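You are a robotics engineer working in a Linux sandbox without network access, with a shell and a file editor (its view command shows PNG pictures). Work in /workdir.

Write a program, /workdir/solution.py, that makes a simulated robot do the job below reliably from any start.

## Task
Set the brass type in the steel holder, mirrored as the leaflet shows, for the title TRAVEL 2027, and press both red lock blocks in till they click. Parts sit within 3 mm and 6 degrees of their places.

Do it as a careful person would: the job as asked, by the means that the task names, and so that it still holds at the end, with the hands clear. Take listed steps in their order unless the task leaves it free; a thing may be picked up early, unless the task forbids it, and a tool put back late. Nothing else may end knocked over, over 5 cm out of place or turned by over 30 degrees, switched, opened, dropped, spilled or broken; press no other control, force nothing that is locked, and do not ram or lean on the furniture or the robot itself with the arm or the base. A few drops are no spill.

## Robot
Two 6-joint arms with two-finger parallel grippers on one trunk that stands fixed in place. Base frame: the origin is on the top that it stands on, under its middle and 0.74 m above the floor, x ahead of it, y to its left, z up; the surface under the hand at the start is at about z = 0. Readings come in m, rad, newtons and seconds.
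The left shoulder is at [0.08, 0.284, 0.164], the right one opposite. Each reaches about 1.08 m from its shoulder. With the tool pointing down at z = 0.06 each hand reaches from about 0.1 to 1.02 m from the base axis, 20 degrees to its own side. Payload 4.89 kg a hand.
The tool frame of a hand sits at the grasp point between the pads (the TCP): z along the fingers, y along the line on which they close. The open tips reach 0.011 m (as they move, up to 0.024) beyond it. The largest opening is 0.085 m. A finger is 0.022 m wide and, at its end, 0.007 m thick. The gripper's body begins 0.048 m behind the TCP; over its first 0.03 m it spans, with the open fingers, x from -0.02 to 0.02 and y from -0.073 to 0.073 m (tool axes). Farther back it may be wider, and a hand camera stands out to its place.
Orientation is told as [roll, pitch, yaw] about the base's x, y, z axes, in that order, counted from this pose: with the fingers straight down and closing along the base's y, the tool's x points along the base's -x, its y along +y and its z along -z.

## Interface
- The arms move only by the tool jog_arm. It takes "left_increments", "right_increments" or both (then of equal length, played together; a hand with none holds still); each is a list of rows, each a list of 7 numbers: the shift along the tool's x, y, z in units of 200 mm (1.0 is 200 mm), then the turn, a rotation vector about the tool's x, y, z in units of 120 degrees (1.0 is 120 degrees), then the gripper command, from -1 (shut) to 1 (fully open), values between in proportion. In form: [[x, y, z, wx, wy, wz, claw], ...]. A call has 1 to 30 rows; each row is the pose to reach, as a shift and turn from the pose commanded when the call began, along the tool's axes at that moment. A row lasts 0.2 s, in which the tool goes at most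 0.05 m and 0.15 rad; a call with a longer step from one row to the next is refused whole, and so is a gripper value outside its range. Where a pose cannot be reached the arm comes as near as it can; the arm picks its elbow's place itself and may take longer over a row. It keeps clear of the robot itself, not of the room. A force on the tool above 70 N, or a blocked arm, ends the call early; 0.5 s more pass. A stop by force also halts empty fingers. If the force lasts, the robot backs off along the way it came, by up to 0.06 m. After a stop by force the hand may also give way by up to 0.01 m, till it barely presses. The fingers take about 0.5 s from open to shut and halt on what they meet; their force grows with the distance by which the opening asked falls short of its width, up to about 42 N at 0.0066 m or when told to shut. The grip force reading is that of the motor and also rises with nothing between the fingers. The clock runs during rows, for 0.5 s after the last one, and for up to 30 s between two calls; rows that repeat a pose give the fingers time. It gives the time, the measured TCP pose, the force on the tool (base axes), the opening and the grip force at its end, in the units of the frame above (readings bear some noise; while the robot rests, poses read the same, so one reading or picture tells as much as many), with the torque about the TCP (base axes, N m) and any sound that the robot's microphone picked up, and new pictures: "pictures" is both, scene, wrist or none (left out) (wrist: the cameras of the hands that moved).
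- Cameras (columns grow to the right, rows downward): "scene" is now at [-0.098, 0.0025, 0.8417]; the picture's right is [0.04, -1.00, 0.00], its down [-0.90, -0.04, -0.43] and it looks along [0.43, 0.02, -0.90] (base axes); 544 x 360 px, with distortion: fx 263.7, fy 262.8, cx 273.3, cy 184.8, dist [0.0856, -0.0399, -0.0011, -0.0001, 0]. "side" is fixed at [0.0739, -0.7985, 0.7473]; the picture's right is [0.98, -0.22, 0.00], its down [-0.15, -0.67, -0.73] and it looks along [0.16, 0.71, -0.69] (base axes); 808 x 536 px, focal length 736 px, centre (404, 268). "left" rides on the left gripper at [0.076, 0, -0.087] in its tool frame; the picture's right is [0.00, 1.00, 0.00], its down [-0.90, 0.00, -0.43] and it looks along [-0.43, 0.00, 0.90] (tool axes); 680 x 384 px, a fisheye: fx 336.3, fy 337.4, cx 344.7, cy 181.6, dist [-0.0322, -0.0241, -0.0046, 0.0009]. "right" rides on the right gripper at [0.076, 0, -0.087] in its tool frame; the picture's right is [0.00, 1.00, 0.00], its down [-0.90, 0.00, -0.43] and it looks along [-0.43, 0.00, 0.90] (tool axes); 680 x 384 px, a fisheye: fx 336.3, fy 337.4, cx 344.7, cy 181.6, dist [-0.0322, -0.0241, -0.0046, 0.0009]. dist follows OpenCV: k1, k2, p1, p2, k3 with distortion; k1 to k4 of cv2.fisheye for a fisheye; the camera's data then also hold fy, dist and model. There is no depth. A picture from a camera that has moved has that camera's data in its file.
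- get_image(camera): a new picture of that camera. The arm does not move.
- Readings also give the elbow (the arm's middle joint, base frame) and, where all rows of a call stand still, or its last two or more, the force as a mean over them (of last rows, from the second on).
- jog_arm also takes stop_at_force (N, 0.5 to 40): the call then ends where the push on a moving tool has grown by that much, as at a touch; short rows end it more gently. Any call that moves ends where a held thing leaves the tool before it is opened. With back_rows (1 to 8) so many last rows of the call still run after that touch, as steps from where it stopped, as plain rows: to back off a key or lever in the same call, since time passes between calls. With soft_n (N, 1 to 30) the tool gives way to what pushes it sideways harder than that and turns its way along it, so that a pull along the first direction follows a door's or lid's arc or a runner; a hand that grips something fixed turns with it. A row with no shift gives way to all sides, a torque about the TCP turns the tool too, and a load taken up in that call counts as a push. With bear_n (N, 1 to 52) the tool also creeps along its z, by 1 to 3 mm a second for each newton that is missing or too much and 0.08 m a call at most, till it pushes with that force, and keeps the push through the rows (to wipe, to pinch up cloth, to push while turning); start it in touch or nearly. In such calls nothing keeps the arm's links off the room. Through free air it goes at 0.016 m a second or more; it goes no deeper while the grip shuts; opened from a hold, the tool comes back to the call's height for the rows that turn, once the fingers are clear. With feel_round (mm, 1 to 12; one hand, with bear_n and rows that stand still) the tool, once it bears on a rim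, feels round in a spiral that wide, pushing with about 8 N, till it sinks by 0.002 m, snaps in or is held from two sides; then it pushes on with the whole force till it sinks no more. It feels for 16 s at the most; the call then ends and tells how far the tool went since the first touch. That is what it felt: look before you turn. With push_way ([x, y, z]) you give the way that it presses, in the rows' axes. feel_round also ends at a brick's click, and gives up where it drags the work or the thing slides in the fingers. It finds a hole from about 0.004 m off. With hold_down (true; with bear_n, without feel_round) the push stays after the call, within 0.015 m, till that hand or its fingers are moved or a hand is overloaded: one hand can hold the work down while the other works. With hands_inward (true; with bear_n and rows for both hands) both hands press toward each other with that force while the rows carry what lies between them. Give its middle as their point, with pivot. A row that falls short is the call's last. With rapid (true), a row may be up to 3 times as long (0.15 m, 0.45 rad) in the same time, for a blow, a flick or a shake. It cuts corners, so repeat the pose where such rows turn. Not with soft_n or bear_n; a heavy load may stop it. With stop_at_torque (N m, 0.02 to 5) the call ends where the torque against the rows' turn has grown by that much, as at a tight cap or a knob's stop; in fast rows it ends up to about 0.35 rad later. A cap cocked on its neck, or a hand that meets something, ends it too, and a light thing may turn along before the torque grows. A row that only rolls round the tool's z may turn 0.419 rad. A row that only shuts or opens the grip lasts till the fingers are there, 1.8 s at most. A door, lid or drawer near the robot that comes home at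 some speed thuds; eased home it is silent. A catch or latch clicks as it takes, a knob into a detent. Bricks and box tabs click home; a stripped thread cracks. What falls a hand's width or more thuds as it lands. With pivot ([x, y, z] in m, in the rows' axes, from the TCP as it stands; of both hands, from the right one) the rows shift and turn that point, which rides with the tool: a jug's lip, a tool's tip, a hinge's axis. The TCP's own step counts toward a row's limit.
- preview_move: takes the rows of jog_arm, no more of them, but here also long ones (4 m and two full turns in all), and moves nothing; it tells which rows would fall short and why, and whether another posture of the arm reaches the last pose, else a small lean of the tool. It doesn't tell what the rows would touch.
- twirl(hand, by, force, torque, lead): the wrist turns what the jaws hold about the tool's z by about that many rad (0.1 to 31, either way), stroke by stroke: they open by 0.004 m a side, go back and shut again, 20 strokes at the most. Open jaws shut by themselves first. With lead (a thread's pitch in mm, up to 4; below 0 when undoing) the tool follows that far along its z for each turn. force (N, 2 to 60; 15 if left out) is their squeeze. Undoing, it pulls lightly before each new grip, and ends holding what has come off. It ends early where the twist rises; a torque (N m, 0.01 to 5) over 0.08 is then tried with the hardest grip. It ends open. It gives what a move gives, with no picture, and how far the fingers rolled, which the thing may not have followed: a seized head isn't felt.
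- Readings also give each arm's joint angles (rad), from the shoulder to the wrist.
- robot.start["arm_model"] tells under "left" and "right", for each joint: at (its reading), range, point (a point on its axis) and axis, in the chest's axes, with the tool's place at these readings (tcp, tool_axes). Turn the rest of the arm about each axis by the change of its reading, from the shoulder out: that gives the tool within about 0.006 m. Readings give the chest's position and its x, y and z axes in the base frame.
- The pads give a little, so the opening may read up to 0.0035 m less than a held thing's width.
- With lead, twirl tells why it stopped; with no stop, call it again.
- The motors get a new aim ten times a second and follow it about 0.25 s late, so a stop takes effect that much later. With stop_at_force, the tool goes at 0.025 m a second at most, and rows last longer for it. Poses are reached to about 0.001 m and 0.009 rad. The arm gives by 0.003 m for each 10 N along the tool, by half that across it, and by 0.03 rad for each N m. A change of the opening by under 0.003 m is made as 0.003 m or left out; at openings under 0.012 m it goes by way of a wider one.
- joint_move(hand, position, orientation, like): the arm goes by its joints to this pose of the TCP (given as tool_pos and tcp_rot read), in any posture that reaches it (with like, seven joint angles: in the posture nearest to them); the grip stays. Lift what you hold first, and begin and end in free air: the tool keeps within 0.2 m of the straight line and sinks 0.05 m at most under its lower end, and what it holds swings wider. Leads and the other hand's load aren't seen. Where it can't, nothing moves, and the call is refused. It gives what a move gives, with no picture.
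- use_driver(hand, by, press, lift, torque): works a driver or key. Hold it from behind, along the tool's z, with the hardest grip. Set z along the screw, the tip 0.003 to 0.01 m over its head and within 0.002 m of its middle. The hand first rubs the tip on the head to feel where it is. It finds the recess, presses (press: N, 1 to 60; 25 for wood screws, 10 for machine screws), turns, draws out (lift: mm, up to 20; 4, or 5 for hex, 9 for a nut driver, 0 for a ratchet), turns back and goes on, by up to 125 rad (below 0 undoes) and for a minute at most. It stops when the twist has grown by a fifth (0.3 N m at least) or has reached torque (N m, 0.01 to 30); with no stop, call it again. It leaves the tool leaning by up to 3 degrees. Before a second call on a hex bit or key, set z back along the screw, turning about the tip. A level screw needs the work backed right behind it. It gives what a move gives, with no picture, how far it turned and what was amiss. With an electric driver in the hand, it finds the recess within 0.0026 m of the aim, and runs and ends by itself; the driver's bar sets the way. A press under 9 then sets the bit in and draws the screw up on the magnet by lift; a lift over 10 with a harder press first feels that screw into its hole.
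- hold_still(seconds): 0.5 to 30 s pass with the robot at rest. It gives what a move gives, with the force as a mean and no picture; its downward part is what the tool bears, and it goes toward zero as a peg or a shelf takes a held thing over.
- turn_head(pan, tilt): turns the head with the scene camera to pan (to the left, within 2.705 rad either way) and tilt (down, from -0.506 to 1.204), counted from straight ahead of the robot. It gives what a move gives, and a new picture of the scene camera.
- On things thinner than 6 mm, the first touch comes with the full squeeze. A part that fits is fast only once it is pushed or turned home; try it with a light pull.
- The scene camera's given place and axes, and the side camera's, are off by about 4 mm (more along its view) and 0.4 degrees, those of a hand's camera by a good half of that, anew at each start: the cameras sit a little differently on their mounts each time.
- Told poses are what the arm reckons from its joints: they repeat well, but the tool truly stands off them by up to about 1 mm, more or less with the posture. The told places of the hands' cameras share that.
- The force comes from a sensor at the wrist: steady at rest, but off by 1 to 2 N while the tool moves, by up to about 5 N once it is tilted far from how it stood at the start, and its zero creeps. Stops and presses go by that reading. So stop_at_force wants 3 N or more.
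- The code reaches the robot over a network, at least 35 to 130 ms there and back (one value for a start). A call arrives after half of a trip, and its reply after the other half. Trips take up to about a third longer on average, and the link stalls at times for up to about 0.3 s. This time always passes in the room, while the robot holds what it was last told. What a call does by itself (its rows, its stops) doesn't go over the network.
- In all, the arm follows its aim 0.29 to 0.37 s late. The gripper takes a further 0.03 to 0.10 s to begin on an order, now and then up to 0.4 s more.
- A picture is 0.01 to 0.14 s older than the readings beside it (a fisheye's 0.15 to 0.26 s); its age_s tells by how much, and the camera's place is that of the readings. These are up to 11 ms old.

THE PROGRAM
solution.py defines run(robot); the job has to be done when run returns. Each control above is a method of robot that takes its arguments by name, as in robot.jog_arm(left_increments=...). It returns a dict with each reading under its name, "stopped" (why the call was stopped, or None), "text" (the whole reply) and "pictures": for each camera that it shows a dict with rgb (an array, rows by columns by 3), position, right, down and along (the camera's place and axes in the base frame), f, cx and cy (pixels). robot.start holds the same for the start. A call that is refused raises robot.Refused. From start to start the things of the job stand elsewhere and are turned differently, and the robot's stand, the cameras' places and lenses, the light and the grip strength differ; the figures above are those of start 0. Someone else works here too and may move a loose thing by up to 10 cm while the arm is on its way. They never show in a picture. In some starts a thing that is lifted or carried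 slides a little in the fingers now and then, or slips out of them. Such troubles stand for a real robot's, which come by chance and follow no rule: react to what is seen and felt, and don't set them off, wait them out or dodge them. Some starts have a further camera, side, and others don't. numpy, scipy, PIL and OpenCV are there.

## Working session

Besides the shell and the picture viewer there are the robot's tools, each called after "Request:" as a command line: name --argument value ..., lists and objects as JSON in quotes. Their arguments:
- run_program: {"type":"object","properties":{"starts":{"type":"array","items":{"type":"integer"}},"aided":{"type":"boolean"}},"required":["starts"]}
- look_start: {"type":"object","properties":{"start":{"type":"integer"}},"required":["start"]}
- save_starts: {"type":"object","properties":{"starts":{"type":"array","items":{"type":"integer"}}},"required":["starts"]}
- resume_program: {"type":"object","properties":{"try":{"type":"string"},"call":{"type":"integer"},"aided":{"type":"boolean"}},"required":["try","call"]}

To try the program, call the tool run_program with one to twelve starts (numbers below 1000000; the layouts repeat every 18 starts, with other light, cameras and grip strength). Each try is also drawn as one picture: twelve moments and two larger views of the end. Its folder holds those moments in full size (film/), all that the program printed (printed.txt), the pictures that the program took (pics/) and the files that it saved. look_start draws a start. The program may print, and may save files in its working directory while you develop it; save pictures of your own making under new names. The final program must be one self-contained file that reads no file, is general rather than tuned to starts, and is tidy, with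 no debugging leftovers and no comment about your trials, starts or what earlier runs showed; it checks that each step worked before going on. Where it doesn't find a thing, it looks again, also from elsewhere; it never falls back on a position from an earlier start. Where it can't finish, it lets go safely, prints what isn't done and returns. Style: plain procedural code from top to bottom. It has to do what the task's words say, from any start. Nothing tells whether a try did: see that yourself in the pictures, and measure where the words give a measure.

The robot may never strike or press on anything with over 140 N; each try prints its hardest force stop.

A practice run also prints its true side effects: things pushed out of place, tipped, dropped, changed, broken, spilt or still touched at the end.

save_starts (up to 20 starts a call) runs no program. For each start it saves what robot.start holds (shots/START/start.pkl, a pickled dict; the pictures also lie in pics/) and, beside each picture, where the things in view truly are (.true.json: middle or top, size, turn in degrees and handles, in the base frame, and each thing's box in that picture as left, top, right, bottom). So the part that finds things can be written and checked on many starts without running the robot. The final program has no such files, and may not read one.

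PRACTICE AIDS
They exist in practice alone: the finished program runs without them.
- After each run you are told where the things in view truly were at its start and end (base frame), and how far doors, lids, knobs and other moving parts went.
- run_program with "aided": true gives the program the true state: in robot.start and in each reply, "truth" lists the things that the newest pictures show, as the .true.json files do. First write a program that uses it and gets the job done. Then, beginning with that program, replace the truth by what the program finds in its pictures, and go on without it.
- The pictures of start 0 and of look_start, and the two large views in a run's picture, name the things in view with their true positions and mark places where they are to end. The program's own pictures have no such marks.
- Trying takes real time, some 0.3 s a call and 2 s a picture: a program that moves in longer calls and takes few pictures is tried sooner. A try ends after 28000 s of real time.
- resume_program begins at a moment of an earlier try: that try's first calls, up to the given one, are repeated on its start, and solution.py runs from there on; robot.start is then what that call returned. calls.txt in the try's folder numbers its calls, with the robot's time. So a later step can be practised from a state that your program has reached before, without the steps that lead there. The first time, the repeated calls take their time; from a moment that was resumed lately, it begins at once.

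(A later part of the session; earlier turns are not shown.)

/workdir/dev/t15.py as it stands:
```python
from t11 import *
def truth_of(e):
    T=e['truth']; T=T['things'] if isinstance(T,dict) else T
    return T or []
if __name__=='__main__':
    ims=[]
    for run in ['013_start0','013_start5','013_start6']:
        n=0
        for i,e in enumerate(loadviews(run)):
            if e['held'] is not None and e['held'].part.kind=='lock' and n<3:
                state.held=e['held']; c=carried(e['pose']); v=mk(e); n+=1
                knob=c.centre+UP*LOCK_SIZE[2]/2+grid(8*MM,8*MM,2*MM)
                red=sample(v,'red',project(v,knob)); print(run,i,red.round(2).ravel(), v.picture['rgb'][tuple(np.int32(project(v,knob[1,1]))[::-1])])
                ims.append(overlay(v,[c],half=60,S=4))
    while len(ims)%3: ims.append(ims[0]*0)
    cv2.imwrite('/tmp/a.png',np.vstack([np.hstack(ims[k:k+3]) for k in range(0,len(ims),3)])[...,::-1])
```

```bash
cd /workdir && cat src/d_task.py
```

```text
# ---------------------------------------------------------------- looking for things

# Where the tool stands for each of four views, as its lead over the point looked at and its height.
WIDE_STANCES = [(0.033, CARRY_Z), (0.017, 0.15)] * 2
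CLOSE_STANCES = [(-0.01, CARRY_Z)] * 4


def slots():
    """Kind and centre, in the holder's frame, of each place in the order of the leaflet."""
    return [SimpleNamespace(kind=kind, centre=np.array(
                [-CHANNEL_END + 12 * MM, y, FLOOR_Z + LOCK_SIZE[2] / 2] if kind == "lock" else
                [CHANNEL_END - (i + 0.5) * TYPE_SIZE[0], y, FLOOR_Z + TYPE_SIZE[2] / 2]))
            for y, kinds in ROWS for i, kind in enumerate(kinds)]


def holder_now():
    """The holder as the working hand measured it; the arms differ by a millimetre or so."""
    return state.holder.get(state.hand, state.holder.get(other_hand()))


def part_in(slot, holder):
    return new_part(slot.kind, on_holder(holder, slot.centre), about_z(holder[2]))


def placed_parts():
    return [part_in(slot, holder_now()) for slot in state.placed]


def leaflet_room(pose):
    """How far the hand and its camera stay from the nearest place that the leaflet can have."""
    corners = [[0.1, 0, -0.087], [0, 0.073, -0.048], [0, -0.073, -0.048], [0, 0.04, 0.02], [0, -0.04, 0.02]]
    return min(LEAFLET_X + 0.5 * z - x + max(0, abs(y) - 0.33)
               for x, y, z in pose[:3] + corners @ attitude(pose).T)


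def lane_views(variant):
    """Views along the lane, from the holder out over the far tray; variants look from elsewhere."""
    way = -SIDE[state.hand]
    x, z, yaw = [(LANE_X, 0.135, 90), (0.13, 0.135, 90), (0.25, 0.17, -40), (0.23, 0.17, 170)][variant % 4]
    poses = [tool_pose([x, way * y, z], way * yaw * DEG) for y in np.arange(-0.14, 0.43, 0.08)]
    return [look_from(pose) for pose in poses if can_reach(pose)]


def views_around(point, stances):
    """Views of a point from four sides; where there is no room, from nearer the table's middle."""
    middle = middle_yaw(tool_pose([point[0], point[1], 0.1], 0))
    inward = about_z(heading(np.array([0.2, np.clip(point[1], -0.2, 0.2)]) - point[:2]))[:, 0]
    turns = np.array([2.3, 0.8, -0.8, -2.3]) * (1 if aim()[3] > middle else -1)
    views = []
    for yaw, (lead, z) in zip(middle + turns, stances):
        stance = tool_pose(about_z(yaw) @ [lead, 0, z] + [point[0], point[1], 0], yaw)
        for retreat in (0, 0.03, 0.06):
            pose = shifted(stance, (inward + UP / 2) * retreat)
            if leaflet_room(pose) > 0.02 and can_reach(pose):
                views.append(look_from(pose))
                break
    return views


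def locate_holder(views):
    """Find the holder and measure it; a hand's first measurement also calibrates its camera."""
    for variant in range(5):
        holder = find_holder(views)
        views = [] if holder is None else views_around(holder, WIDE_STANCES)
        for start in (holder, find_holder(views)) if views else ():
            if start is None:
                continue
            mount = state.mount[state.hand]
            covers = [part_in(slot, start) for slot in state.placed]
            fit = fit_holder(views, start, [6, 4, 3, 2, 1.2, 1], covers, len(views) > 2 and not mount.any())
            if fit.share > 0.55:
                other = state.holder.get(other_hand(), fit.holder)
                if apart(other, fit.holder) > 3 * MM or abs(wrap(other[2] - fit.holder[2])) > 1.5 * DEG:
                    del state.holder[other_hand()]
                state.holder[state.hand] = fit.holder
                return
            state.mount[state.hand] = mount
        if find_holder(views) is None:
            views = lane_views(variant)
    raise Hitch("the holder was not found")


def holder_in(view, cover):
    """The holder as a close view shows it, if that is where it was measured; else None."""
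    fit = fit_holder([view], holder_now(), [3, 2, 1.2], placed_parts() + [cover])
    return fit.holder if fit.share > 0.35 else None


def on_its_support(part):
    """The part at the height of the surface it stands on; not sure, if that is none of the known ones."""
    drop = min(np.array(RESTING_HEIGHTS) - foot_of(part), key=abs)
    part.sure = abs(drop) < 2 * MM and slant(part) < DEG
    return nudged(part, [0, 0, drop, 0]) if part.sure else part


def take_stock(views, middle=None):
    """Note anew the loose parts in these views, or those near a middle, and the holder if it has moved."""
    holder = find_holder(views)
    if state.hand not in state.holder or holder is not None and apart(holder, holder_now()) > 5 * MM:
        locate_holder(views)
    placed = placed_parts()
    kept = [part for part in state.loose if len(views_of(views, part.centre, 38 * DEG)) < 2
            or middle is not None and apart(part.centre, middle) > 30 * MM]
    types = read_types(views) if middle is None else read_types(views, middle, 0.1)
    blocks = find_blocks(views, types + placed + (kept if middle is not None else []), holder_now(), middle)
    seen = [on_its_support(part) for part in types + blocks if not any(overlap(part, p) for p in placed)]
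    for part in seen:
        part.sure &= part.kind != "brass" and len(views_of(views, part.centre, 43 * DEG)) > 1
    state.loose = first_of([part for part in seen if part.sure] + kept + seen)


def survey():
    """Look over the working hand's part of the table."""
    state.opening[state.hand] = FULLY_OPEN
    state.surveys += 1
    take_stock(lane_views((state.surveys - 1) // 2))
    state.surveyed = state.hand


def examine(part):
    """Look at a part closely from all sides; give it as it is then seen."""
    state.opening[state.hand] = 0.06
    views = views_around(part.centre, CLOSE_STANCES)
    forget(part)
    take_stock(views, part.centre + UP * half_height(part))
    found = min(state.loose, key=lambda other: apart(other.centre, part.centre), default=None)
    if found is None or apart(found.centre, part.centre) > 25 * MM:
        raise Hitch(f"the {part.kind} is not where it was seen")
    found.sure = True
    return found


def forget(part):
    state.loose = [other for other in state.loose if other is not part]


def refit(view, part):
    """The part as one close view shows it at its known height, or None if it is not there."""
    if part.kind in GLYPHS:
        starts = [nudged(part, np.r_[shift, 0]) for shift in grid(7.5 * MM, 7.5 * MM, 2.5 * MM).reshape(-1, 3)]
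        differs = glyph_comparison(view, part)
        fit = fit_glyph([view], min(starts, key=lambda start: np.sum(differs(start) ** 2)), 3000)
        return fit if fit.score > 0.75 else None
    fit = fit_outline([view], part, (6, 3, 1.5), 500)
    return fit if fit.score > 0.28 else None


def shows_in_place(view, part):
    """Whether the view shows the part just where it should be."""
    seen = refit(view, part)
    return seen is not None and apart(seen.centre, part.centre) < 2.5 * MM and (
        part.kind == "lock" or abs(heading((seen.axes @ part.axes.T)[:, 0])) < 5 * DEG)


# ---------------------------------------------------------------- taking and putting down

HOVER = 50 * MM
ABOVE_ALL = 47 * MM
PAD_SHIFT = 3 * MM
KNOB_RISE = 11 * MM
FINGER_POINTS = np.array([[x, y, FINGER_TIP / MM - up] for x in (-12, -6, 0, 6, 12)
                          for y in (1, 4.5, 8, 11.5) for up in (0, 10, 20)]) * MM
SET_DOWN_SPOTS = [np.array([x, side * y, 0]) for y in (0.145, 0.19, 0.12) for x in (0.07, 0.04) for side in (1, -1)]


def grasp_pose(part, yaw, lean=0.0, shift=0.0):
    """The pose whose finger tips reach to the middle of a type or of a lock's base, shifted ahead."""
    ahead = about_z(yaw)[:, 0]
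    base = -6.5 * MM * part.axes[:, 2] if part.kind == "lock" else 1.5 * MM * UP
    tips = part.centre + ahead * (base @ ahead + shift) + UP * min(base[2], 1.5 * MM)
    pose = tool_pose(tips, yaw, lean)
    return shifted(pose, -FINGER_TIP * attitude(pose)[:, 2])


def tips_height(pose):
    return pose[2] + FINGER_TIP * attitude(pose)[2, 2]


def width_across(part, yaw):
    return abs(about_z(yaw)[:, 1] @ part.axes) @ size_of(part)


def crowding(part, grasp):
    """How much of the fingers would meet the holder or other parts, or has failed in this grasp before."""
    finger = FINGER_POINTS + [0, width_across(part, grasp[3]) / 2, 0]
    points = grasp[:3] + np.vstack([finger, finger * [1, -1, 1]]) @ attitude(grasp).T
    x, y, z = in_holder(holder_now(), points).T
    body, handle = (abs(x) < 79 * MM) & (abs(y) < 48 * MM), (abs(x) < 11 * MM) & (abs(y - 70 * MM) < 30 * MM)
    met = (body | handle) & (z < RIM_Z - 4 * MM)
    for other in state.loose + placed_parts():
        if not overlap(other, part) and apart(other.centre, part.centre) < 0.06:
            met |= (abs((points - other.centre) @ other.axes) < size_of(other) / 2).all(1)
    return met.sum() + 6 * sum(apart(failed, grasp) < 12 * MM and abs(np.sin(failed[3] - grasp[3])) < 0.3
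                               for failed in state.failed_grasps)


def can_take(pose):
    return can_reach(shifted(pose, UP * HOVER), -UP * (HOVER + 2 * MM))


def carried(pose):
    """The held part as it is with the tool at this pose."""
    part, axes = state.held, attitude(pose)
    return new_part(part.kind, pose[:3] + axes @ part.centre, axes @ part.axes)


def shut_on(part, least, most):
    set_fingers(0)
    if not least - 2.2 * MM < reading("width") < most + 2.2 * MM:
        raise Hitch(f"the fingers did not close on the {part.kind} as they should")


def pick(part, yaw, lean=0.0, shift=0.0):
    """Look at the part once more from just above, take it and lift it.

    An upright lock is held by its round knob, once a grip on its base has squared it up."""
    width = width_across(part, yaw)
    state.opening[state.hand] = width + (7 * MM if part.kind in GLYPHS else 10 * MM)
    seen = refit(look_from(shifted(grasp_pose(part, yaw, lean, shift), UP * HOVER)), part)
    forget(part)
    if seen is None:
        raise Hitch(f"the {part.kind} is not where it was seen")
    yaw = aim()[3] + wrap(yaw - aim()[3]) + heading((seen.axes @ part.axes.T)[:, 0])
    grasp = grasp_pose(seen, yaw, lean, shift)
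    state.failed_grasps.append(grasp)
    move([shifted(grasp, UP * max(22 * MM, ABOVE_ALL - tips_height(grasp)))])
    short = touch(grasp)
    if short > 7 * MM or tips_height(aim()) > seen.centre[2] + half_height(seen) - 4.5 * MM:
        raise Hitch(f"the fingers met something beside the {part.kind}")
    if short > 0.5 * MM:
        jog([shifted(aim(), UP * 0.7 * MM)])
    if part.kind == "lock" and is_upright(part):
        shut_on(part, width if short < 3 * MM else KNOB_WIDTH, width)
        set_fingers(width + 5 * MM)
        move([shifted(grasp, UP * KNOB_RISE)])
        shut_on(part, KNOB_WIDTH, KNOB_WIDTH)
    else:
        shut_on(part, KNOB_WIDTH, max(width, TYPE_SIZE[1]))
    state.failed_grasps.pop()
    pose = measured_pose()
    centre = (seen.centre - pose[:3]) @ attitude(pose) * [1, 0, 1]
    state.held = new_part(part.kind, centre, attitude(grasp).T @ seen.axes)
    rise_to(max(CARRY_Z, aim()[2] + 30 * MM))


def let_go(room=7 * MM):
    state.held = None
    set_fingers(min(reading("width") + room, FULLY_OPEN))


def free_spots():
    """Places behind the trays with nothing near, those on the hand's side of the table first."""
    def is_free(spot):
        x, y, _ = in_holder(holder_now(), spot)
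        return (not (abs(x) < 0.115 and -0.085 < y < 0.13)
                and all(apart(spot, part.centre) > 55 * MM for part in state.loose))
    return sorted(filter(is_free, state.spots), key=lambda spot: spot[1] * aim()[1] < 0)


def set_down(yaws, lean):
    """Put the held part on a free spot, with the tool at the first of the yaws that it can reach."""
    for spot, yaw in [(spot, yaw) for spot in free_spots() for yaw in yaws]:
        pose = tool_pose([0, 0, 0], yaw, lean)
        pose = shifted(pose, spot - carried(pose).centre + UP * half_height(carried(pose)))
        if can_take(pose):
            stops = route(shifted(pose, UP * HOVER))
            move(stops + [shifted(stops[-1], -UP * (HOVER - 32 * MM))])
            if touch(shifted(stops[-1], -UP * (HOVER + 8 * MM)), step=4 * MM) > 18 * MM:
                state.spots = [other for other in state.spots if apart(other, spot) > 40 * MM]
                raise Hitch("the spot to put a part down is taken")
            part = levelled(carried(measured_pose()))
            part.centre[2], part.sure = half_height(part), False
            let_go(12 * MM)
            state.loose.append(part)
            return rise_to(CARRY_Z)
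    raise Hitch("no free spot to put a part down is in reach")


def is_set_down(part):
    return any(apart(part.centre, spot) < 25 * MM for spot in SET_DOWN_SPOTS) and foot_of(part) < 4 * MM


def open_directions():
    """Directions in which the hand has room to lean at the set-down spots, the best first."""
    return SIDE[state.hand] * np.array([25, 5, 45, -20]) * DEG


def move_aside(part):
    """Take a part by whichever faces can be reached and put it where there is room all round."""
    def drawbacks(grasp):
        yaw, lean, shift = grasp
        skew = np.arccos(min(1, abs(about_z(yaw)[:, 1] @ part.axes).max()))
        pose = grasp_pose(part, *grasp)
        return (4 * crowding(part, pose) + 25 * skew + 10 * abs(lean) + 0.6 * abs(shift) / MM
                - min(0, leaflet_room(pose)) / MM)
    yaws = [heading(axis) + turn * DEG for axis in part.axes.T if abs(axis[2]) < 0.75
            for turn in (90, 65, 115, -90, -65, -115)]
    grasps = [(yaw, lean * DEG, shift * MM) for yaw in yaws
              for lean in (0, 12, -12, 24, -24, 36) for shift in (0, 4, -4, 8, -8)]
    out_of_reach = set()
    for yaw, lean, shift in sorted(grasps, key=drawbacks):
        if (yaw, lean) not in out_of_reach and can_take(grasp_pose(part, yaw, lean, shift)):
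            pick(part, yaw, lean, shift)
            axes = levelled(part).axes
            front = axes[:, 2] if abs(axes[2, 2]) < 0.5 else axes[:, 0]
            turns = [direction + half for half in (0, np.pi) for direction in open_directions()]
            return set_down([yaw + turn - heading(front) for turn in turns], lean)
        out_of_reach.add((yaw, lean))
    state.failed_grasps.append(grasp_pose(part, 0))
    change_hands()


def turn_up(part):
    """Bring a lying, tilted or unread part one step nearer to standing face up."""
    if is_set_down(part) and slant(part) < DEG and not is_upright(part):
        face_down = part.axes[2, 2] < -0.5
        yaws = heading(part.axes[:, 0]) + np.array([0, np.pi]) if face_down else [heading(part.axes[:, 2])]
        for yaw in yaws:
            grasp = grasp_pose(part, yaw, 50 * DEG)
            if np.cos(yaw - open_directions()[0]) > 0.6 and crowding(part, grasp) < 8 and can_take(grasp):
                pick(part, yaw, 50 * DEG)
                return set_down(open_directions() + np.pi, -30 * DEG)
    move_aside(part)


# ---------------------------------------------------------------- setting the holder

DROP_GAP = 4 * MM


def pose_for(slot, holder):
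    """The tool pose that puts the held part into the channel, a small gap short of its slot."""
    pose = tool_pose([0, 0, 0], holder[2] - heading(carried(tool_pose([0, 0, 0], 0)).axes[:, 0]))
    return shifted(pose, on_holder(holder, slot.centre - [DROP_GAP, 0, 0]) - carried(pose).centre)


def take_for(part, slot):
    """Pick the part up so that it can go straight into the slot; False if there is no such way."""
    ways = [part] + [nudged(part, [0, 0, 0, np.pi])] * (part.kind in SAME_BOTH_WAYS)
    short_of_slot = nudged(part_in(slot, holder_now()), np.r_[-DROP_GAP * about_z(holder_now()[2])[:, 0], 0])
    plans = []
    for way, half in [(way, half) for way in ways for half in (0, np.pi)]:
        yaw, shift = heading(way.axes[:, 0]) + half, -PAD_SHIFT * np.cos(half)
        take, put = grasp_pose(way, yaw, 0, shift), grasp_pose(short_of_slot, holder_now()[2] + half, 0, shift)
        room = min(leaflet_room(take), leaflet_room(put), 0.04)
        twist = max(abs(wrap(pose[3] - middle_yaw(pose))) for pose in (take, put))
        if crowding(way, take) < 2 and twist < 2.97:
            plans.append((twist - 100 * room, way, yaw, shift, take, put))
    for _, way, yaw, shift, take, put in sorted(plans, key=lambda plan: plan[0]):
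        if can_take(take) and can_take(put):
            part.axes = way.axes
            pick(part, yaw, 0, shift)
            return True
    return False


def look_at_slot(slot):
    """Hold the part over its slot, check its seat in the fingers and measure the holder."""
    for located in (False, True):
        above = pose_for(slot, holder_now())
        above[2] = CARRY_Z
        view = look_from(above)
        if not shows_in_place(view, carried(aim())):
            raise Hitch(f"the {slot.kind} has shifted in the fingers")
        holder = holder_in(view, carried(aim()))
        if holder is not None or located:
            return holder_now() if holder is None else holder
        locate_holder([view])


def lower_into_channel(floor):
    """Lower the tool to about this height; what lands on the rim feels for the channel."""
    touch(shifted(aim(), UP * (floor - 1.5 * MM - aim()[2])))
    for _ in range(2):
        if floor + 5 * MM < aim()[2] < floor + 14 * MM:
            jog([aim()], bear_n=8, feel_round=3)
    if aim()[2] > floor + 5 * MM:
        raise Hitch("it did not go into the channel")


def slide_up(goal, along):
    """Slide the held part along the row until it meets its neighbour, which is at about the goal."""
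    for force in (4, 9):
        left = (goal - aim())[:3] @ along
        if left > 0.8 * MM:
            touch(shifted(aim(), along * (left + 2 * MM)), force, 1.5 * MM)
    if (goal - aim())[:3] @ along > 3 * MM:
        raise Hitch("something is in the way in the channel")


def insert(slot):
    """Put the held part into its channel, close up to its neighbour."""
    holder = look_at_slot(slot)
    along = about_z(holder[2])[:, 0]
    seat = pose_for(slot, holder)
    seat[3] = aim()[3] + wrap(seat[3] - aim()[3])
    move([shifted(seat, UP * 27 * MM)])
    state.sounds.clear()
    if slot.kind == "lock":
        # The lock has a millimetre to spare on each side, so it feels for the row above the rim.
        short = touch(shifted(seat, UP * 13 * MM))
        if short > 5 * MM:
            raise Hitch("something is in the way over the channel")
        if short > 0.5 * MM:
            jog([shifted(aim(), UP * 2 * MM)])
        slide_up(shifted(seat, along * (DROP_GAP + 1.5 * MM)), along)
        jog([shifted(aim(), -along * 0.9 * MM)])
        lower_into_channel(seat[2])
    else:
        lower_into_channel(seat[2])
        jog([shifted(aim(), UP * 0.8 * MM)])
        slide_up(shifted(seat, along * DROP_GAP), along)
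    let_go()
    view = move([np.r_[aim()[:2], CARRY_Z - 10 * MM, aim()[3:]]], picture=True)
    if holder_in(view, part_in(slot, holder)) is None:
        locate_holder([view])
        holder = holder_now()
    if not shows_in_place(view, part_in(slot, holder)):
        raise Hitch("it does not sit in its place")
    state.placed.append(slot)


def clicked():
    return any("snap" in sound or "click" in sound for sound in state.sounds)


def press_lock(slot):
    """Press the lock's knob with the shut fingers, harder and harder until it clicks."""
    knob = part_in(slot, holder_now()).centre + UP * (LOCK_SIZE[2] / 2 + FINGER_TIP)
    pose = tool_pose(knob - about_z(holder_now()[2])[:, 0] * 2 * MM, aim()[3])
    set_fingers(0)
    move(route(shifted(pose, UP * 10 * MM)))
    touch(shifted(aim(), -UP * 14 * MM), step=2 * MM)
    for force in (15, 30, 42, 52):
        if not clicked():
            jog([aim()] * 6, bear_n=force)
    rise_to(CARRY_Z + 10 * MM)
    if not clicked():
        raise Hitch("it did not click")
    state.clicks += 1


def get_clear():
    """After a hitch, get clear of everything, with an empty hand."""
    if aim()[2] > 0.25:
        unpark()
    if not state.held and state.opening[state.hand] == 0:
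        let_go(10 * MM)
    rise_to(CARRY_Z)
    if state.held:
        lean = aim()[4:] @ about_z(aim()[3])[:2, 1]
        set_down([direction + half for half in (0, np.pi) for direction in open_directions()], lean)


def is_on_holder(part):
    x, y, _ = in_holder(holder_now(), part.centre)
    return abs(x) < 88 * MM and abs(y) < 57 * MM and part.centre[2] > 20 * MM


def sits_in(part, slot):
    wanted = part_in(slot, holder_now())
    turn = heading((part.axes @ wanted.axes.T)[:, 0])
    return (apart(part.centre, wanted.centre) < 2 * MM and abs(part.centre[2] - wanted.centre[2]) < 3.5 * MM
            and (abs(np.sin(turn)) if slot.kind in SAME_BOTH_WAYS else abs(turn)) < 5 * DEG)


def next_step(slot):
    """Do the next thing that brings a part into this slot."""
    def effort(part):
        return (not is_set_down(part), not within_reach(state.hand, part.centre), not part.sure, -part.score)
    parts = [part for part in state.loose
             if sum(apart(part.centre, grasp) < 25 * MM for grasp in state.failed_grasps) < 6]
    in_the_way = [part for part in parts if is_on_holder(part)]
    ready = [part for part in parts if part.kind == slot.kind and is_upright(part)]
    lying = [part for part in parts if part.kind == ("lock" if slot.kind == "lock" else "brass")]
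    part = min(in_the_way or ready or lying, key=effort, default=None)
    if state.hand not in state.holder or part is None and state.surveyed != state.hand:
        survey()
    elif part is None or needs_other_hand(part.centre):
        change_hands()
    elif not part.sure:
        examine(part)
    elif part.kind == "brass" or not is_upright(part):
        turn_up(part)
    elif part.kind == slot.kind and sits_in(part, slot):
        forget(part)
        state.placed.append(slot)
    elif part.kind == slot.kind and take_for(part, slot):
        insert(slot)
    elif is_set_down(part) and state.offered is not part:
        state.offered = part
        change_hands()
    else:
        move_aside(part)


def persist(step, slot, is_done):
    """Repeat a step until its work is done; after a hitch, look round the place where it happened."""
    hitches, scene = 0, None
    state.surveys, state.failed_grasps = 0, []
    for _ in range(80):
        if is_done() or hitches > 12 or state.surveys > 10:
            break
        try:
            get_clear()
            if scene is not None:
                state.opening[state.hand] = FULLY_OPEN
                take_stock(views_around(scene, WIDE_STANCES))
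            scene = None
            step(slot)
        except Hitch as hitch:
            print(f"Hitch with the {slot.kind}: {hitch}.")
            hitches += 1
            scene = aim()[:3] if aim()[2] < 0.25 and scene is None else None
            state.surveyed = None
    return is_done()


def set_title():
    """Fill the slots in the leaflet's order, pressing each lock home once it is in."""
    for count, slot in enumerate(slots()):
        if not persist(next_step, slot, lambda: len(state.placed) > count):
            return
        locks = sum(other.kind == "lock" for other in state.placed)
        if not persist(press_lock, slot, lambda: state.clicks == locks):
            return


def release():
    """Get the hand empty and clear; a part for which there is no spot is put down where the hand is."""
    try:
        get_clear()
    except Hitch:
        if state.held:
            touch(shifted(aim(), -UP * aim()[2]))
            let_go()
        rise_to(CARRY_Z)


def attempt(action):
    for _ in range(3):
        try:
            return action()
        except Hitch as hitch:
            print(f"Hitch: {hitch}.")


def run(robot):
    begin(robot)
    state.hand = "left"
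    attempt(park)
    state.hand = "right"
    attempt(unpark)
    set_title()
    attempt(release)
    attempt(park)
    for slot in slots()[len(state.placed):]:
        print(f"Not done: the {slot.kind} is not set.")
    if state.clicks < len(ROWS):
        print(f"Not done: {len(ROWS) - state.clicks} of the lock blocks did not click.")
```

```bash
cd /workdir && cat src/b_vision.py
```

```text
# ---------------------------------------------------------------- hand cameras

def make_view(picture, hand, opening):
    """A hand camera's picture, with the colour channels that the fits work on."""
    rgb = picture["rgb"].astype(np.float32)
    r, g, b = cv2.split(cv2.GaussianBlur(rgb, (0, 0), 0.6) + 6)
    light, yellow = np.log(r + g + b), np.log(g / b)
    glare = np.clip((g - 220) / 25, 0, 1.3)
    brass = (yellow - np.percentile(yellow[20:220, 120:560], 30)) * (1 + glare)
    channels = {"light": light, "dark": -light, "glyph": np.sqrt(r + g),
                "red": np.clip((r - g) / (r + g), 0.2, 0.6) * 3, "paint": (r - g) / 100,
                "brass": np.clip(brass, 0.1, 0.8)}
    return SimpleNamespace(picture=picture, hand=hand, opening=opening, channels=channels, eye=None)


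def camera(view, mount=None):
    """Place and axes of the camera, corrected for how it really sits on its mount."""
    mount = state.mount[view.hand] if mount is None else mount
    if view.eye is None or view.eye[0] is not mount:
        axes = np.array([view.picture[name] for name in ("right", "down", "along")]).T
        view.eye = (mount, view.picture["position"] + axes @ mount[:3], axes @ about(mount[3:]))
    return view.eye[1:]


def fisheye_stretch(angle, k):
    t = angle * angle
    return 1 + t * (k[0] + t * (k[1] + t * (k[2] + t * k[3])))


def project(view, points):
    eye, axes = camera(view)
    lens = view.picture
    seen = (points - eye) @ axes
    radius = np.hypot(seen[..., 0], seen[..., 1]) + 1e-12
    angle = np.minimum(np.arctan2(radius, seen[..., 2]), 1.3)
    scale = angle * fisheye_stretch(angle, lens["dist"]) / radius
    return seen[..., :2] * scale[..., None] * [lens["f"], lens["fy"]] + [lens["cx"], lens["cy"]]


def on_plane(view, pixels, z, mount=None):
    """Where the rays through these pixels meet the level plane at height z."""
    eye, axes = camera(view, mount)
    lens = view.picture
    bent = (pixels - np.array([lens["cx"], lens["cy"]])) / [lens["f"], lens["fy"]]
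    angle = radius = np.linalg.norm(bent, axis=-1, keepdims=True) + 1e-12
    for _ in range(6):
        angle = radius / fisheye_stretch(angle, lens["dist"])
    rays = np.concatenate([bent / radius * np.sin(angle), np.cos(angle)], -1) @ axes.T
    return eye + rays * ((z - eye[2]) / rays[..., 2])[..., None]


def along_ray(view, point, z):
    """The point at height z that the camera sees in the same direction as this one."""
    eye = camera(view)[0]
    return eye + (point - eye) * (z - eye[2]) / (point[2] - eye[2])


def sample(view, channel, pixels):
    rows = np.float32(pixels).reshape(-1, pixels.shape[-2], 2)
    values = cv2.remap(view.channels[channel], rows, None, cv2.INTER_LINEAR,
                       borderMode=cv2.BORDER_REPLICATE)
    return values.reshape(pixels.shape[:-1])


def in_sight(view, pixels):
    """Whether pixels lie in the lens's circle and are not hidden by the fingers."""
    across, down = pixels[..., 0] - view.picture["cx"], pixels[..., 1]
    between_fingers = (abs(across) < view.opening * 1150) & (down < 330)
    return (np.hypot(across, down - 182) < 320) & (down > 2) & ((down < 222) | between_fingers)


def blobs(view, channel, level, least):
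    """Pixel lists of the patches in which a channel exceeds the level."""
    mask = np.uint8(view.channels[channel] > level)
    count, labels, stats, middles = cv2.connectedComponentsWithStats(
        cv2.morphologyEx(mask, cv2.MORPH_OPEN, np.ones((3, 3))))
    return [np.argwhere(labels == i)[:, ::-1].astype(float) for i in range(1, count)
            if stats[i, cv2.CC_STAT_AREA] >= least and in_sight(view, middles[i])]


def extents(points):
    """Width and length of the rectangle that has the same spread as these level points."""
    return np.sqrt(abs(np.linalg.eigvalsh(np.cov(points[:, :2].T))) * 12)


def views_of(views, point, slant=50 * DEG):
    """The views that show a point from fairly above, the nearest first."""
    def shows(view):
        eye = camera(view)[0]
        around = point + grid(24 * MM, 24 * MM, 12 * MM)
        return (apart(eye, point) < np.tan(slant) * (eye[2] - point[2])
                and in_sight(view, project(view, around)).all())
    return sorted(filter(shows, views), key=lambda v: np.linalg.norm(camera(v)[0] - point))


# ---------------------------------------------------------------- the holder

OUTER_EDGE, CHANNEL_EDGE, MARK_EDGE = range(3)


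def holder_edges():
    """Points on the edges of the holder's top, their outward normals and the sort of edge."""
    boxes = [(0, 0, 78, 47, 14, 8, OUTER_EDGE)]
    for y in (-22, 22):
        boxes += [(0, y, 66, 13, 12, 4, CHANNEL_EDGE), (-72.5, y, 3.5, 9, 4, 6, MARK_EDGE)]
    edges = []
    for x, y, half_x, half_y, along, across, sort in boxes:
        for sign in (-1, 1):
            edges += [(x + t, y + sign * half_y, 0, sign, sort)
                      for t in np.linspace(-1, 1, along) * max(half_x - 8, 1.4)]
            edges += [(x + sign * half_x, y + t, sign, 0, sort)
                      for t in np.linspace(-0.6, 0.6, across) * half_y]
    edges = np.array(edges, float)
    sorts = edges[:, 4]
    heights = RIM_Z + (sorts == MARK_EDGE) * 0.3 * MM
    return np.c_[edges[:, :2] * MM, heights], np.c_[edges[:, 2:4], 0 * sorts], sorts


EDGE_POINTS, EDGE_NORMALS, EDGE_SORTS = holder_edges()


def on_holder(holder, points):
    """Base coordinates of points given in the frame of a holder at (x, y, yaw)."""
    return np.array(points) @ about_z(holder[2]).T + [holder[0], holder[1], 0]


def in_holder(holder, point):
    return (point - np.array([holder[0], holder[1], 0])) @ about_z(holder[2])


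def hidden_by(view, pixels, parts):
    """Which of the pixels the given parts cover."""
    mask = np.zeros(view.picture["rgb"].shape[:2], np.uint8)
    for part in parts:
        corners = (np.indices((2, 2, 2)).reshape(3, -1).T - 0.5) * (size_of(part) + 3 * MM)
        outline = cv2.convexHull(np.int32(project(view, part.centre + corners @ part.axes.T)))
        cv2.fillConvexPoly(mask, outline, 1)
    column, row = np.int32(np.clip(pixels, 0, np.array(mask.shape[::-1]) - 1)).T
    return mask[row, column] > 0


def edge_matches(view, holder, reach, covers):
    """Search across each model edge: which should show, which were found, and at what pixel."""
    points, normals = on_holder(holder, EDGE_POINTS), EDGE_NORMALS @ about_z(holder[2]).T
    offsets = np.arange(-reach, reach, 0.1 * MM)
    pixels = project(view, points[:, None] + normals[:, None] * offsets[:, None])
    sorts = EDGE_SORTS[:, None]
    profile = np.where(sorts == MARK_EDGE, -sample(view, "paint", pixels), sample(view, "light", pixels))
    slope = np.gradient(cv2.GaussianBlur(profile, (13, 1), 2), 0.1, axis=1)
    slope = np.where(sorts == OUTER_EDGE, abs(slope), slope)
    best = slope.argmax(1)
    wall_shows = ((camera(view)[0] - points) * normals).sum(1) < -12 * MM
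    expected = (in_sight(view, pixels).all(1) & ((EDGE_SORTS != CHANNEL_EDGE) | wall_shows)
                & ~hidden_by(view, pixels[:, len(offsets) // 2], covers))
    found = expected & (slope.max(1) > 0.06) & (best > 1) & (best < len(offsets) - 2)
    return expected, found, pixels[np.arange(len(points)), best]


def fit_holder(views, holder, reaches, covers=(), calibrate=False):
    """Refine the holder's (x, y, yaw), and the camera's mount if asked; also give the count and
    the share of its edge points that fit."""
    hand, start = views[0].hand, np.array(holder)
    mount_play = np.array([3, 3, 4, 4, 4, 0.5]) * MM
    for reach in np.array(reaches) * MM:
        matches = [edge_matches(view, holder, reach, covers) for view in views]

        def misses(x):
            points, normals = on_holder(x, EDGE_POINTS), EDGE_NORMALS @ about_z(x[2]).T
            mount = x[3:] if calibrate else None
            return np.concatenate([
                ((on_plane(view, pixels[found], points[found, 2], mount) - points[found])
                 * normals[found]).sum(1) for view, (_, found, pixels) in zip(views, matches)]) / MM

        x = np.r_[holder, state.mount[hand]] if calibrate else np.array(holder)
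        for _ in range(4):
            weights = 1 / np.hypot(1, misses(x) / max(0.3, reach / MM / 4))
            x = settle(lambda y: np.r_[misses(y) * weights, (y[:3] - start) * [500, 500, 30],
                                       y[3:] / mount_play[:len(y) - 3]], x, [MM] * len(x), 1)
        holder = x[:3]
        if calibrate:
            state.mount[hand] = x[3:]
    count = (abs(misses(x)) < 0.5).sum()
    return SimpleNamespace(holder=holder, count=count,
                           share=count / max(sum(match[0].sum() for match in matches), 40))


def find_holder(views, covers=()):
    """The holder's (x, y, yaw) from its pair of red marks and its edges, or None."""
    guesses = []
    for view in views:
        marks = []
        for pixels in blobs(view, "red", 1.05, 25):
            points = on_plane(view, pixels, RIM_Z)
            short, long = extents(points)
            if 4 * MM < short < 10.5 * MM and 14 * MM < long < 22 * MM:
                marks.append(points.mean(0))
        for a, b in [(a, b) for a in marks for b in marks if abs(apart(a, b) - 44 * MM) < 4 * MM]:
            yaw = heading(a - b) - 90 * DEG
            middle = (a + b) / 2 + 72.5 * MM * about_z(yaw)[:, 0]
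            guesses.append(fit_holder([view], [middle[0], middle[1], yaw], [4, 2, 1.2], covers))
    guesses = [guess for guess in guesses if guess.share > 0.45]
    return max(guesses, key=lambda guess: guess.count).holder if guesses else None


# ---------------------------------------------------------------- reading glyphs

def glyph_picture(kind, width, height, step):
    """The glyph, bright on dark, in a picture of that size and pixel pitch."""
    fine = np.zeros((round(height / MM * 10), round(width / MM * 10)), np.float32)
    middle = np.array(fine.shape[::-1]) // 2
    cv2.fillPoly(fine, [np.int32(np.reshape(line, (-1, 2)) * [1, -1] + middle) for line in GLYPHS[kind]], 1)
    return cv2.resize(cv2.GaussianBlur(fine, (0, 0), 4), grid(width, height, step).shape[1::-1],
                      interpolation=cv2.INTER_AREA)


def standardised(values):
    values = values - values.mean()
    return values / (np.linalg.norm(values) + 1e-6)


FACE_POINTS = grid(16.2 * MM, 22.8 * MM, 0.6 * MM).reshape(-1, 3) + UP * TYPE_SIZE[2] / 2
FINE_GLYPHS = {kind: glyph_picture(kind, 16.2 * MM, 22.8 * MM, 0.6 * MM).ravel() for kind in GLYPHS}
COARSE_GLYPHS = {kind: glyph_picture(kind, 16 * MM, 23 * MM, MM) for kind in GLYPHS}


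def glyph_comparison(view, part):
    """A function that gives how a type placed near this one differs from what the view shows.

    The glyph stands proud of the black face, so points that see past the face are left out."""
    sight = (part.centre + part.axes[:, 2] * TYPE_SIZE[2] / 2 - camera(view)[0]) @ part.axes
    on_face = FACE_POINTS[:, :2] + sight[:2] / max(-sight[2], 0.04) * 1.6 * MM
    keep = (abs(on_face) < TYPE_SIZE[:2] / 2 - 0.9 * MM).all(1)
    points, wanted = FACE_POINTS[keep], standardised(FINE_GLYPHS[part.kind][keep])
    return lambda placed: wanted - standardised(
        sample(view, "glyph", project(view, placed.centre + points @ placed.axes.T)))


def fit_glyph(views, part, stiffness=5):
    """Refine an upright type's place; its score is the correlation in the two best views."""
    comparisons = [glyph_comparison(view, part) for view in views]

    def residuals(change):
        moved = nudged(part, change)
        return np.concatenate([differs(moved) for differs in comparisons] + [change[2:3] * stiffness])
    part = nudged(part, settle(residuals, np.zeros(4), [0.25 * MM, 0.25 * MM, 0.5 * MM, DEG]))
    part.score = np.mean(sorted(1 - np.sum(differs(part) ** 2) / 2 for differs in comparisons)[-2:])
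    return part


def glyph_guesses(view, middle, width):
    """Rough matches of all glyphs in a square around the middle, the best first."""
    guesses = []
    square = grid(width, width, MM)
    for yaw in np.arange(0, 180, 10) * DEG:
        points = middle + square @ about_z(yaw).T
        flat = sample(view, "glyph", project(view, points))
        lively = cv2.blur(flat * flat, (16, 23)) > 1.015 * cv2.blur(flat, (16, 23)) ** 2
        for kind, template in COARSE_GLYPHS.items():
            for turn in (0,) if kind in SAME_BOTH_WAYS else (0, 2):
                match = cv2.matchTemplate(flat, np.rot90(template, turn).copy(), cv2.TM_CCOEFF_NORMED)
                peaks = (match > 0.62) & (match == cv2.dilate(match, np.ones((9, 9)))) & lively[11:-11, 8:-7]
                for row, column in np.argwhere(peaks):
                    face = points[row + 11, column + 7:column + 9].mean(0)
                    guesses.append(new_part(kind, face - UP * TYPE_SIZE[2] / 2,
                                            about_z(yaw + turn * 90 * DEG), match[row, column]))
    return sorted(guesses, key=lambda guess: -guess.score)


def read_types(views, middle=None, width=0.3):
    """All upright types that the views show, or those around a given point."""
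    found = []
    lift = UP * TYPE_SIZE[2] / 2
    for view in views:
        eye = camera(view)[0]
        around = [eye[0], eye[1], 27 * MM] if middle is None else middle
        tried = []
        for guess in glyph_guesses(view, around, width):
            face = guess.centre + lift
            known = [along_ray(view, part.centre + lift, face[2]) for part in found if part.score > 0.9]
            if (not views_of([view], face, 43 * DEG) or any(apart(face, point) < 9 * MM for point in known)
                    or sum(apart(face, point) < 9 * MM for point in tried) >= 4):
                continue
            tried.append(face)
            guess = fit_glyph([view], guess)
            if guess.score < 0.78:
                continue
            others = [other for other in views_of(views, face) if other is not view][:2]
            starts = [along_ray(view, guess.centre + lift, z * MM) - lift for z in range(23, 64, 10)]
            fits = [fit_glyph([view] + others, new_part(guess.kind, start, guess.axes)) for start in starts]
            found += [fit for fit in fits if -8 * MM < foot_of(fit) < 48 * MM and (
                fit.score > 0.92 or fit.score > 0.8 and outline_score([view] + others, fit, 3) > 0.2)]
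    return best_of(found)


def overlap(part, other):
    return np.linalg.norm((part.centre - other.centre) * [1, 1, 0.8]) < 14 * MM


def first_of(parts):
    """Of parts that claim the same place, keep the first."""
    kept = []
    for part in parts:
        if not any(overlap(part, other) for other in kept):
            kept.append(part)
    return kept


def best_of(parts):
    return first_of(sorted(parts, key=lambda part: -part.score))


# ---------------------------------------------------------------- outlines of blocks

def prism(corners, bottom, top, channel, top_coloured=True):
    """Points on a prism's edges, with the two faces that meet there, for outline_score."""
    corners = np.array(corners, float)
    ahead = np.roll(corners, -1, 0) - corners
    walls = np.c_[ahead[:, 1], -ahead[:, 0], 0 * ahead[:, 0]]
    cap = UP if top_coloured else 0 * UP
    samples = []
    for i, corner in enumerate(corners):
        low, high, run = np.r_[corner, bottom], np.r_[corner, top], np.r_[ahead[i], 0]
        for start, edge, left, right in [(low, run, walls[i], -UP), (high, run, cap, walls[i]),
                                         (low, high - low, walls[i - 1], walls[i])]:
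            count = max(1, round(np.linalg.norm(edge) / 3))
            samples += [((start + edge * (k + 0.5) / count) * MM, edge / count * MM, left, right)
                        for k in range(count)]
    return channel, np.array(samples)


def rectangle(half_x, half_y):
    return [(half_x, -half_y), (half_x, half_y), (-half_x, half_y), (-half_x, -half_y)]


KNOB_CIRCLE = [8 * about_z(angle)[:2, 0] for angle in np.arange(0, 360, 22.5) * DEG]
SHAPES = {"brass": [prism(rectangle(9, 12.5), -11.5, 10, "brass", top_coloured=False)],
          "lock": [prism(KNOB_CIRCLE, -1, 13, "red"), prism(rectangle(11, 12.5), -13, -1, "dark")]}
# The blocks look the same after half a turn about their z, so half of the turns will do.
QUARTER_TURNS = [turn for turn in Rotation.create_group("O").as_matrix() if turn[:, 0] @ [1, 2, 4] > 0]
LEVEL_TURNS = [about_z(yaw * DEG) @ turn for yaw in range(0, 90, 15) for turn in QUARTER_TURNS]
ANY_TURNS = list(Rotation.random(400, 0).as_matrix())


def outline_score(views, part, blur):
    """How well the part's coloured outlines show in the views: 1 if all of them do."""
    offsets = np.array([0.4, 1.0])[:, None, None] * blur
    scores = []
    for channel, samples in SHAPES["lock" if part.kind == "lock" else "brass"]:
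        offset, edge, left, right = (samples @ part.axes.T).transpose(1, 0, 2)
        points = part.centre + offset
        support, length = 0.0, 1e-9
        for view in views:
            sight = camera(view)[0] - points
            side = 1.0 * ((sight * left).sum(1) > 0) - ((sight * right).sum(1) > 0)
            rim = side != 0
            if not rim.any():
                continue
            pixels, ahead = project(view, np.array([points[rim], points[rim] + edge[rim]]))
            step = np.linalg.norm(ahead - pixels, axis=1) + 1e-9
            inward = (ahead - pixels)[:, ::-1] * [1, -1] * (side[rim] / step)[:, None]
            inner, outer = pixels + offsets * inward, pixels - offsets * inward
            contrast = (sample(view, channel, inner) - sample(view, channel, outer)).mean(0)
            weight = step * in_sight(view, pixels)
            if channel == "dark":
                weight *= sample(view, "red", pixels) < 1.2
            support += weight @ np.tanh(contrast / 0.4)
            length += weight.sum()
        scores.append(support / max(length, 40))
    return np.mean(scores)


def fit_outline(views, part, blurs, stiffness=20, tipping=False):
    """Refine a part's place and turn about the vertical by its outlines; if asked, its tilt too."""
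    steps = [0.4 * MM, 0.4 * MM, 0.6 * MM] + [2 * DEG] * (3 if tipping else 1)
    for blur in blurs:
        simplex = np.vstack([np.zeros(len(steps)), np.diag(steps) * blur])
        options = {"initial_simplex": simplex, "xatol": 1e-3, "fatol": 2e-3, "maxfev": 35 * len(steps)}
        best = minimize(lambda x: (x[2] * stiffness) ** 2 - outline_score(views, nudged(part, x), blur),
                        simplex[0], method="Nelder-Mead", options=options)
        part = nudged(part, best.x)
    part.score = outline_score(views, part, blurs[-1])
    return part


def best_outlines(views, parts, blur, count):
    return sorted(parts, key=lambda part: -outline_score(views, part, blur))[:count]


def fit_block(views, kind, middle):
    """The pose of a block whose coloured body is near this middle, however it has come to rest."""
    offset = 6 * MM * (kind == "lock")
    guesses = [new_part(kind, middle - offset * axes[:, 2], axes) for axes in LEVEL_TURNS + ANY_TURNS]
    fits = [fit_outline(views, guess, (6, 3), tipping=True) for guess in best_outlines(views, guesses, 6, 5)]
    best = best_outlines(views, fits, 3, 1)[0]
    twins = [new_part(kind, best.centre, best.axes @ turn) for turn in QUARTER_TURNS]
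    fits += [fit_outline(views, twin, (3,), tipping=True) for twin in best_outlines(views, twins, 3, 6)]
    fits = [fit_outline(views, fit, (1.5,), tipping=True) for fit in best_outlines(views, fits, 2, 3)]
    best = max(fits, key=lambda fit: fit.score)
    level = fit_outline(views, levelled(best), (3, 1.5))
    return level if level.score > best.score - 0.04 else best


def on_red_mark(view, pixels, holder):
    x, y, _ = in_holder(holder, on_plane(view, pixels, RIM_Z)).T
    return (abs(x + 72.5 * MM) < 6 * MM) & (abs(abs(y) - 22 * MM) < 11.5 * MM)


def depth_of(point, views, channel):
    """The point on the first view's ray at which the other views see most of that colour."""
    def colour(place):
        around = place + grid(15 * MM, 15 * MM, 3 * MM)
        return sum(sample(view, channel, project(view, around)).mean() for view in views[1:])
    heights = sorted(np.arange(10, 58, 2) * MM, key=lambda z: abs(z - 20 * MM))
    return max((along_ray(views[0], point, z) for z in heights), key=colour)


def find_blocks(views, known, holder, middle=None):
    """Lock blocks and unread types besides the known parts, in all of the views or near a middle."""
    found = []
    for kind, channel, level, least in (("lock", "red", 1.3, 60), ("brass", "brass", 0.55, 130)):
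        patches = [(view, pixels[~hidden_by(view, pixels, known) & ~on_red_mark(view, pixels, holder)])
                   for view in views for pixels in blobs(view, channel, level, least)]
        tried = []
        for view, pixels in sorted(patches, key=lambda patch: -len(patch[1])):
            pixels = pixels[~hidden_by(view, pixels, found)] if len(pixels) else pixels
            if len(pixels) < least:
                continue
            points = on_plane(view, pixels, 20 * MM)
            short, long = extents(points)
            if short < (4 * MM if kind == "lock" else 10 * MM) or long > 90 * MM:
                continue
            count = 1 if long < 42 * MM else 2
            for point in kmeans(points, count, seed=0)[0]:
                if (not views_of([view], point) or any(apart(point, other) < 9 * MM for other in tried)
                        or middle is not None and apart(point, middle) > 50 * MM):
                    continue
                tried.append(point)
                near = [view] + [other for other in views_of(views, point) if other is not view][:3]
                fit = fit_block(near, kind, depth_of(point, near, channel))
                # Red print on the leaflet is told from a block by its height and its poor fit.
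                highest, enough = (48 * MM, 0.3) if fit.centre[0] < LEAFLET_X else (8 * MM, 0.45)
                if fit.score > enough and -12 * MM < foot_of(fit) < highest:
                    found.append(fit)
    return [part for part in best_of(found) if not any(overlap(part, other) for other in known)]
```

```bash
cd /workdir && ls runs | tail -40; cat dev/inject.py; cat dev/x1.py; cat dev/t29.py
```

```text
007_start3
008_start3
009_start1
009_start11
009_start12
009_start13
009_start6
009_start9
010_start0
011_start1
012_start0
012_start1
012_start5
013_start0
013_start1
013_start5
013_start6
014_start20
014_start21
014_start22
014_start25
014_start26
014_start28
014_start32
014_start33
014_start34
014_start35
015_start1
015_start11
015_start13
015_start17
015_start2
015_start3
015_start4
015_start7
015_start8
015_start9
016_start9
017_start9
018_start10

# ============ fault injection ============
import random as _rnd
_jog2=jog; _inj=dict(n=0,rng=None,plan=None)
_pick2=pick
def pick(*a,**k):
    if _inj['rng'] is None: _inj['rng']=_rnd.Random(int(abs(state.robot.start['left_tool_pos'][0])*1e4)+int(state.robot.start['pictures']['left']['rgb'].sum()%1000))
    r=_inj['rng']
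    _inj['plan']=r.choice([r.randrange(0,3),r.randrange(3,25),r.randrange(3,25)]) if r.random()<(0.6 if a[0].kind=='lock' else 0.3) and _inj['n']<6 else None
    return _pick2(*a,**k)
def jog(path,**o):
    if state.held and _inj['plan'] is not None and not set(o)&{'stop_at_force','bear_n'}:
        k=_inj['plan']
        if k<len(path):
            _inj['plan']=None; _inj['n']+=1
            path=path[:k+2]; rows=increments(path)
            for r in rows[state.hand+'_increments'][k:]: r[6]=-0.1
            state.readings.update(state.robot.jog_arm(**rows)); state.aim[state.hand]=path[-1]
            print('%6.1f ***** DROP'%state.readings['clock'],state.held.kind,_f(path[-1]))
            move([shifted(aim(),UP*.012)]) if False else None
            held,state.held=state.held,None; state.opening[state.hand]=.038; move([shifted(aim(),UP*.012)]); state.held=held
            state.opening[state.hand]=0
            return _jog2([aim()])
        _inj['plan']-=len(path)
    return _jog2(path,**o)

def run(robot):
    begin(robot); state.hand='left'; park(); state.hand='right'; 
    move(swing(0.3)); print(aim(),reading('joint angles'))
    state.opening['right']=0.035
    reasons={}
    def code(p,d,lean):
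        yaw=d if lean>=0 else d+np.pi
        part=new_part('T',[*p,.0115],about_z(yaw)); g=grasp_pose(part,yaw,lean); g[3]=middle_yaw(g)+wrap(g[3]-middle_yaw(g))
        top=aim(); top[3:]=g[3:]; top[2]=0.35
        out=about_z(heading(g[:3]-arm_base('right')))[:,0]
        st=shifted(g,out*.05+UP*.06)
        path=path_through([top,np.r_[st[:2]+out[:2]*.05,.3,st[3:]],st,shifted(g,UP*.04),g],.15,.45)
        t=robot.preview_move(**increments(path))['text']
        if 'every row' in t: return '#'
        r=t.split('(row')[1].split(':')[1].split(';')[0].strip()
        first=int(t.split('(row')[1].split(':')[0])
        c=reasons.setdefault(r,'abcdefghij'[len(reasons)])
        return c if first>=len(path)-2 else c.upper()
    for p in [(0.159,-0.38),(0.148,-0.365),(0.169,-0.426),(0.13,-0.33),(0.121,-0.292)]:
        print(p,'dirs -75..135 step 15')
        for lean in (-36,-24,24,36,48,60):
            print('%4d'%lean,''.join(code(p,d*DEG,lean*DEG) for d in range(-75,136,15)))
    print(reasons)
from t15 import *
import json
for s in range(18):
    T={}
    for f in glob.glob(f'shots/{s}/**/*.true.json',recursive=True)+glob.glob(f'../shots/{s}/**/*.true.json',recursive=True):
        d=json.load(open(f)); d=d['things'] if isinstance(d,dict) else d
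        for t in d: T[t['name'],tuple(t.get('centre',[0]))]=t
    out=[]
    for (n,c),t in T.items():
        if n in NAMES:
            v=np.array([c[0]-.06,abs(c[1])-.42]); r=np.hypot(*v)
            if r<.15: out.append(f"{NAMES[n]} {c} r{r*1000:.0f} dir{np.degrees(heading(v)):.0f} yaw{t['yaw']*np.sign(c[1]):.0f} tilt{t['tilt']}")
    print(s,len([1 for n,c in T if n in NAMES]),out)
```

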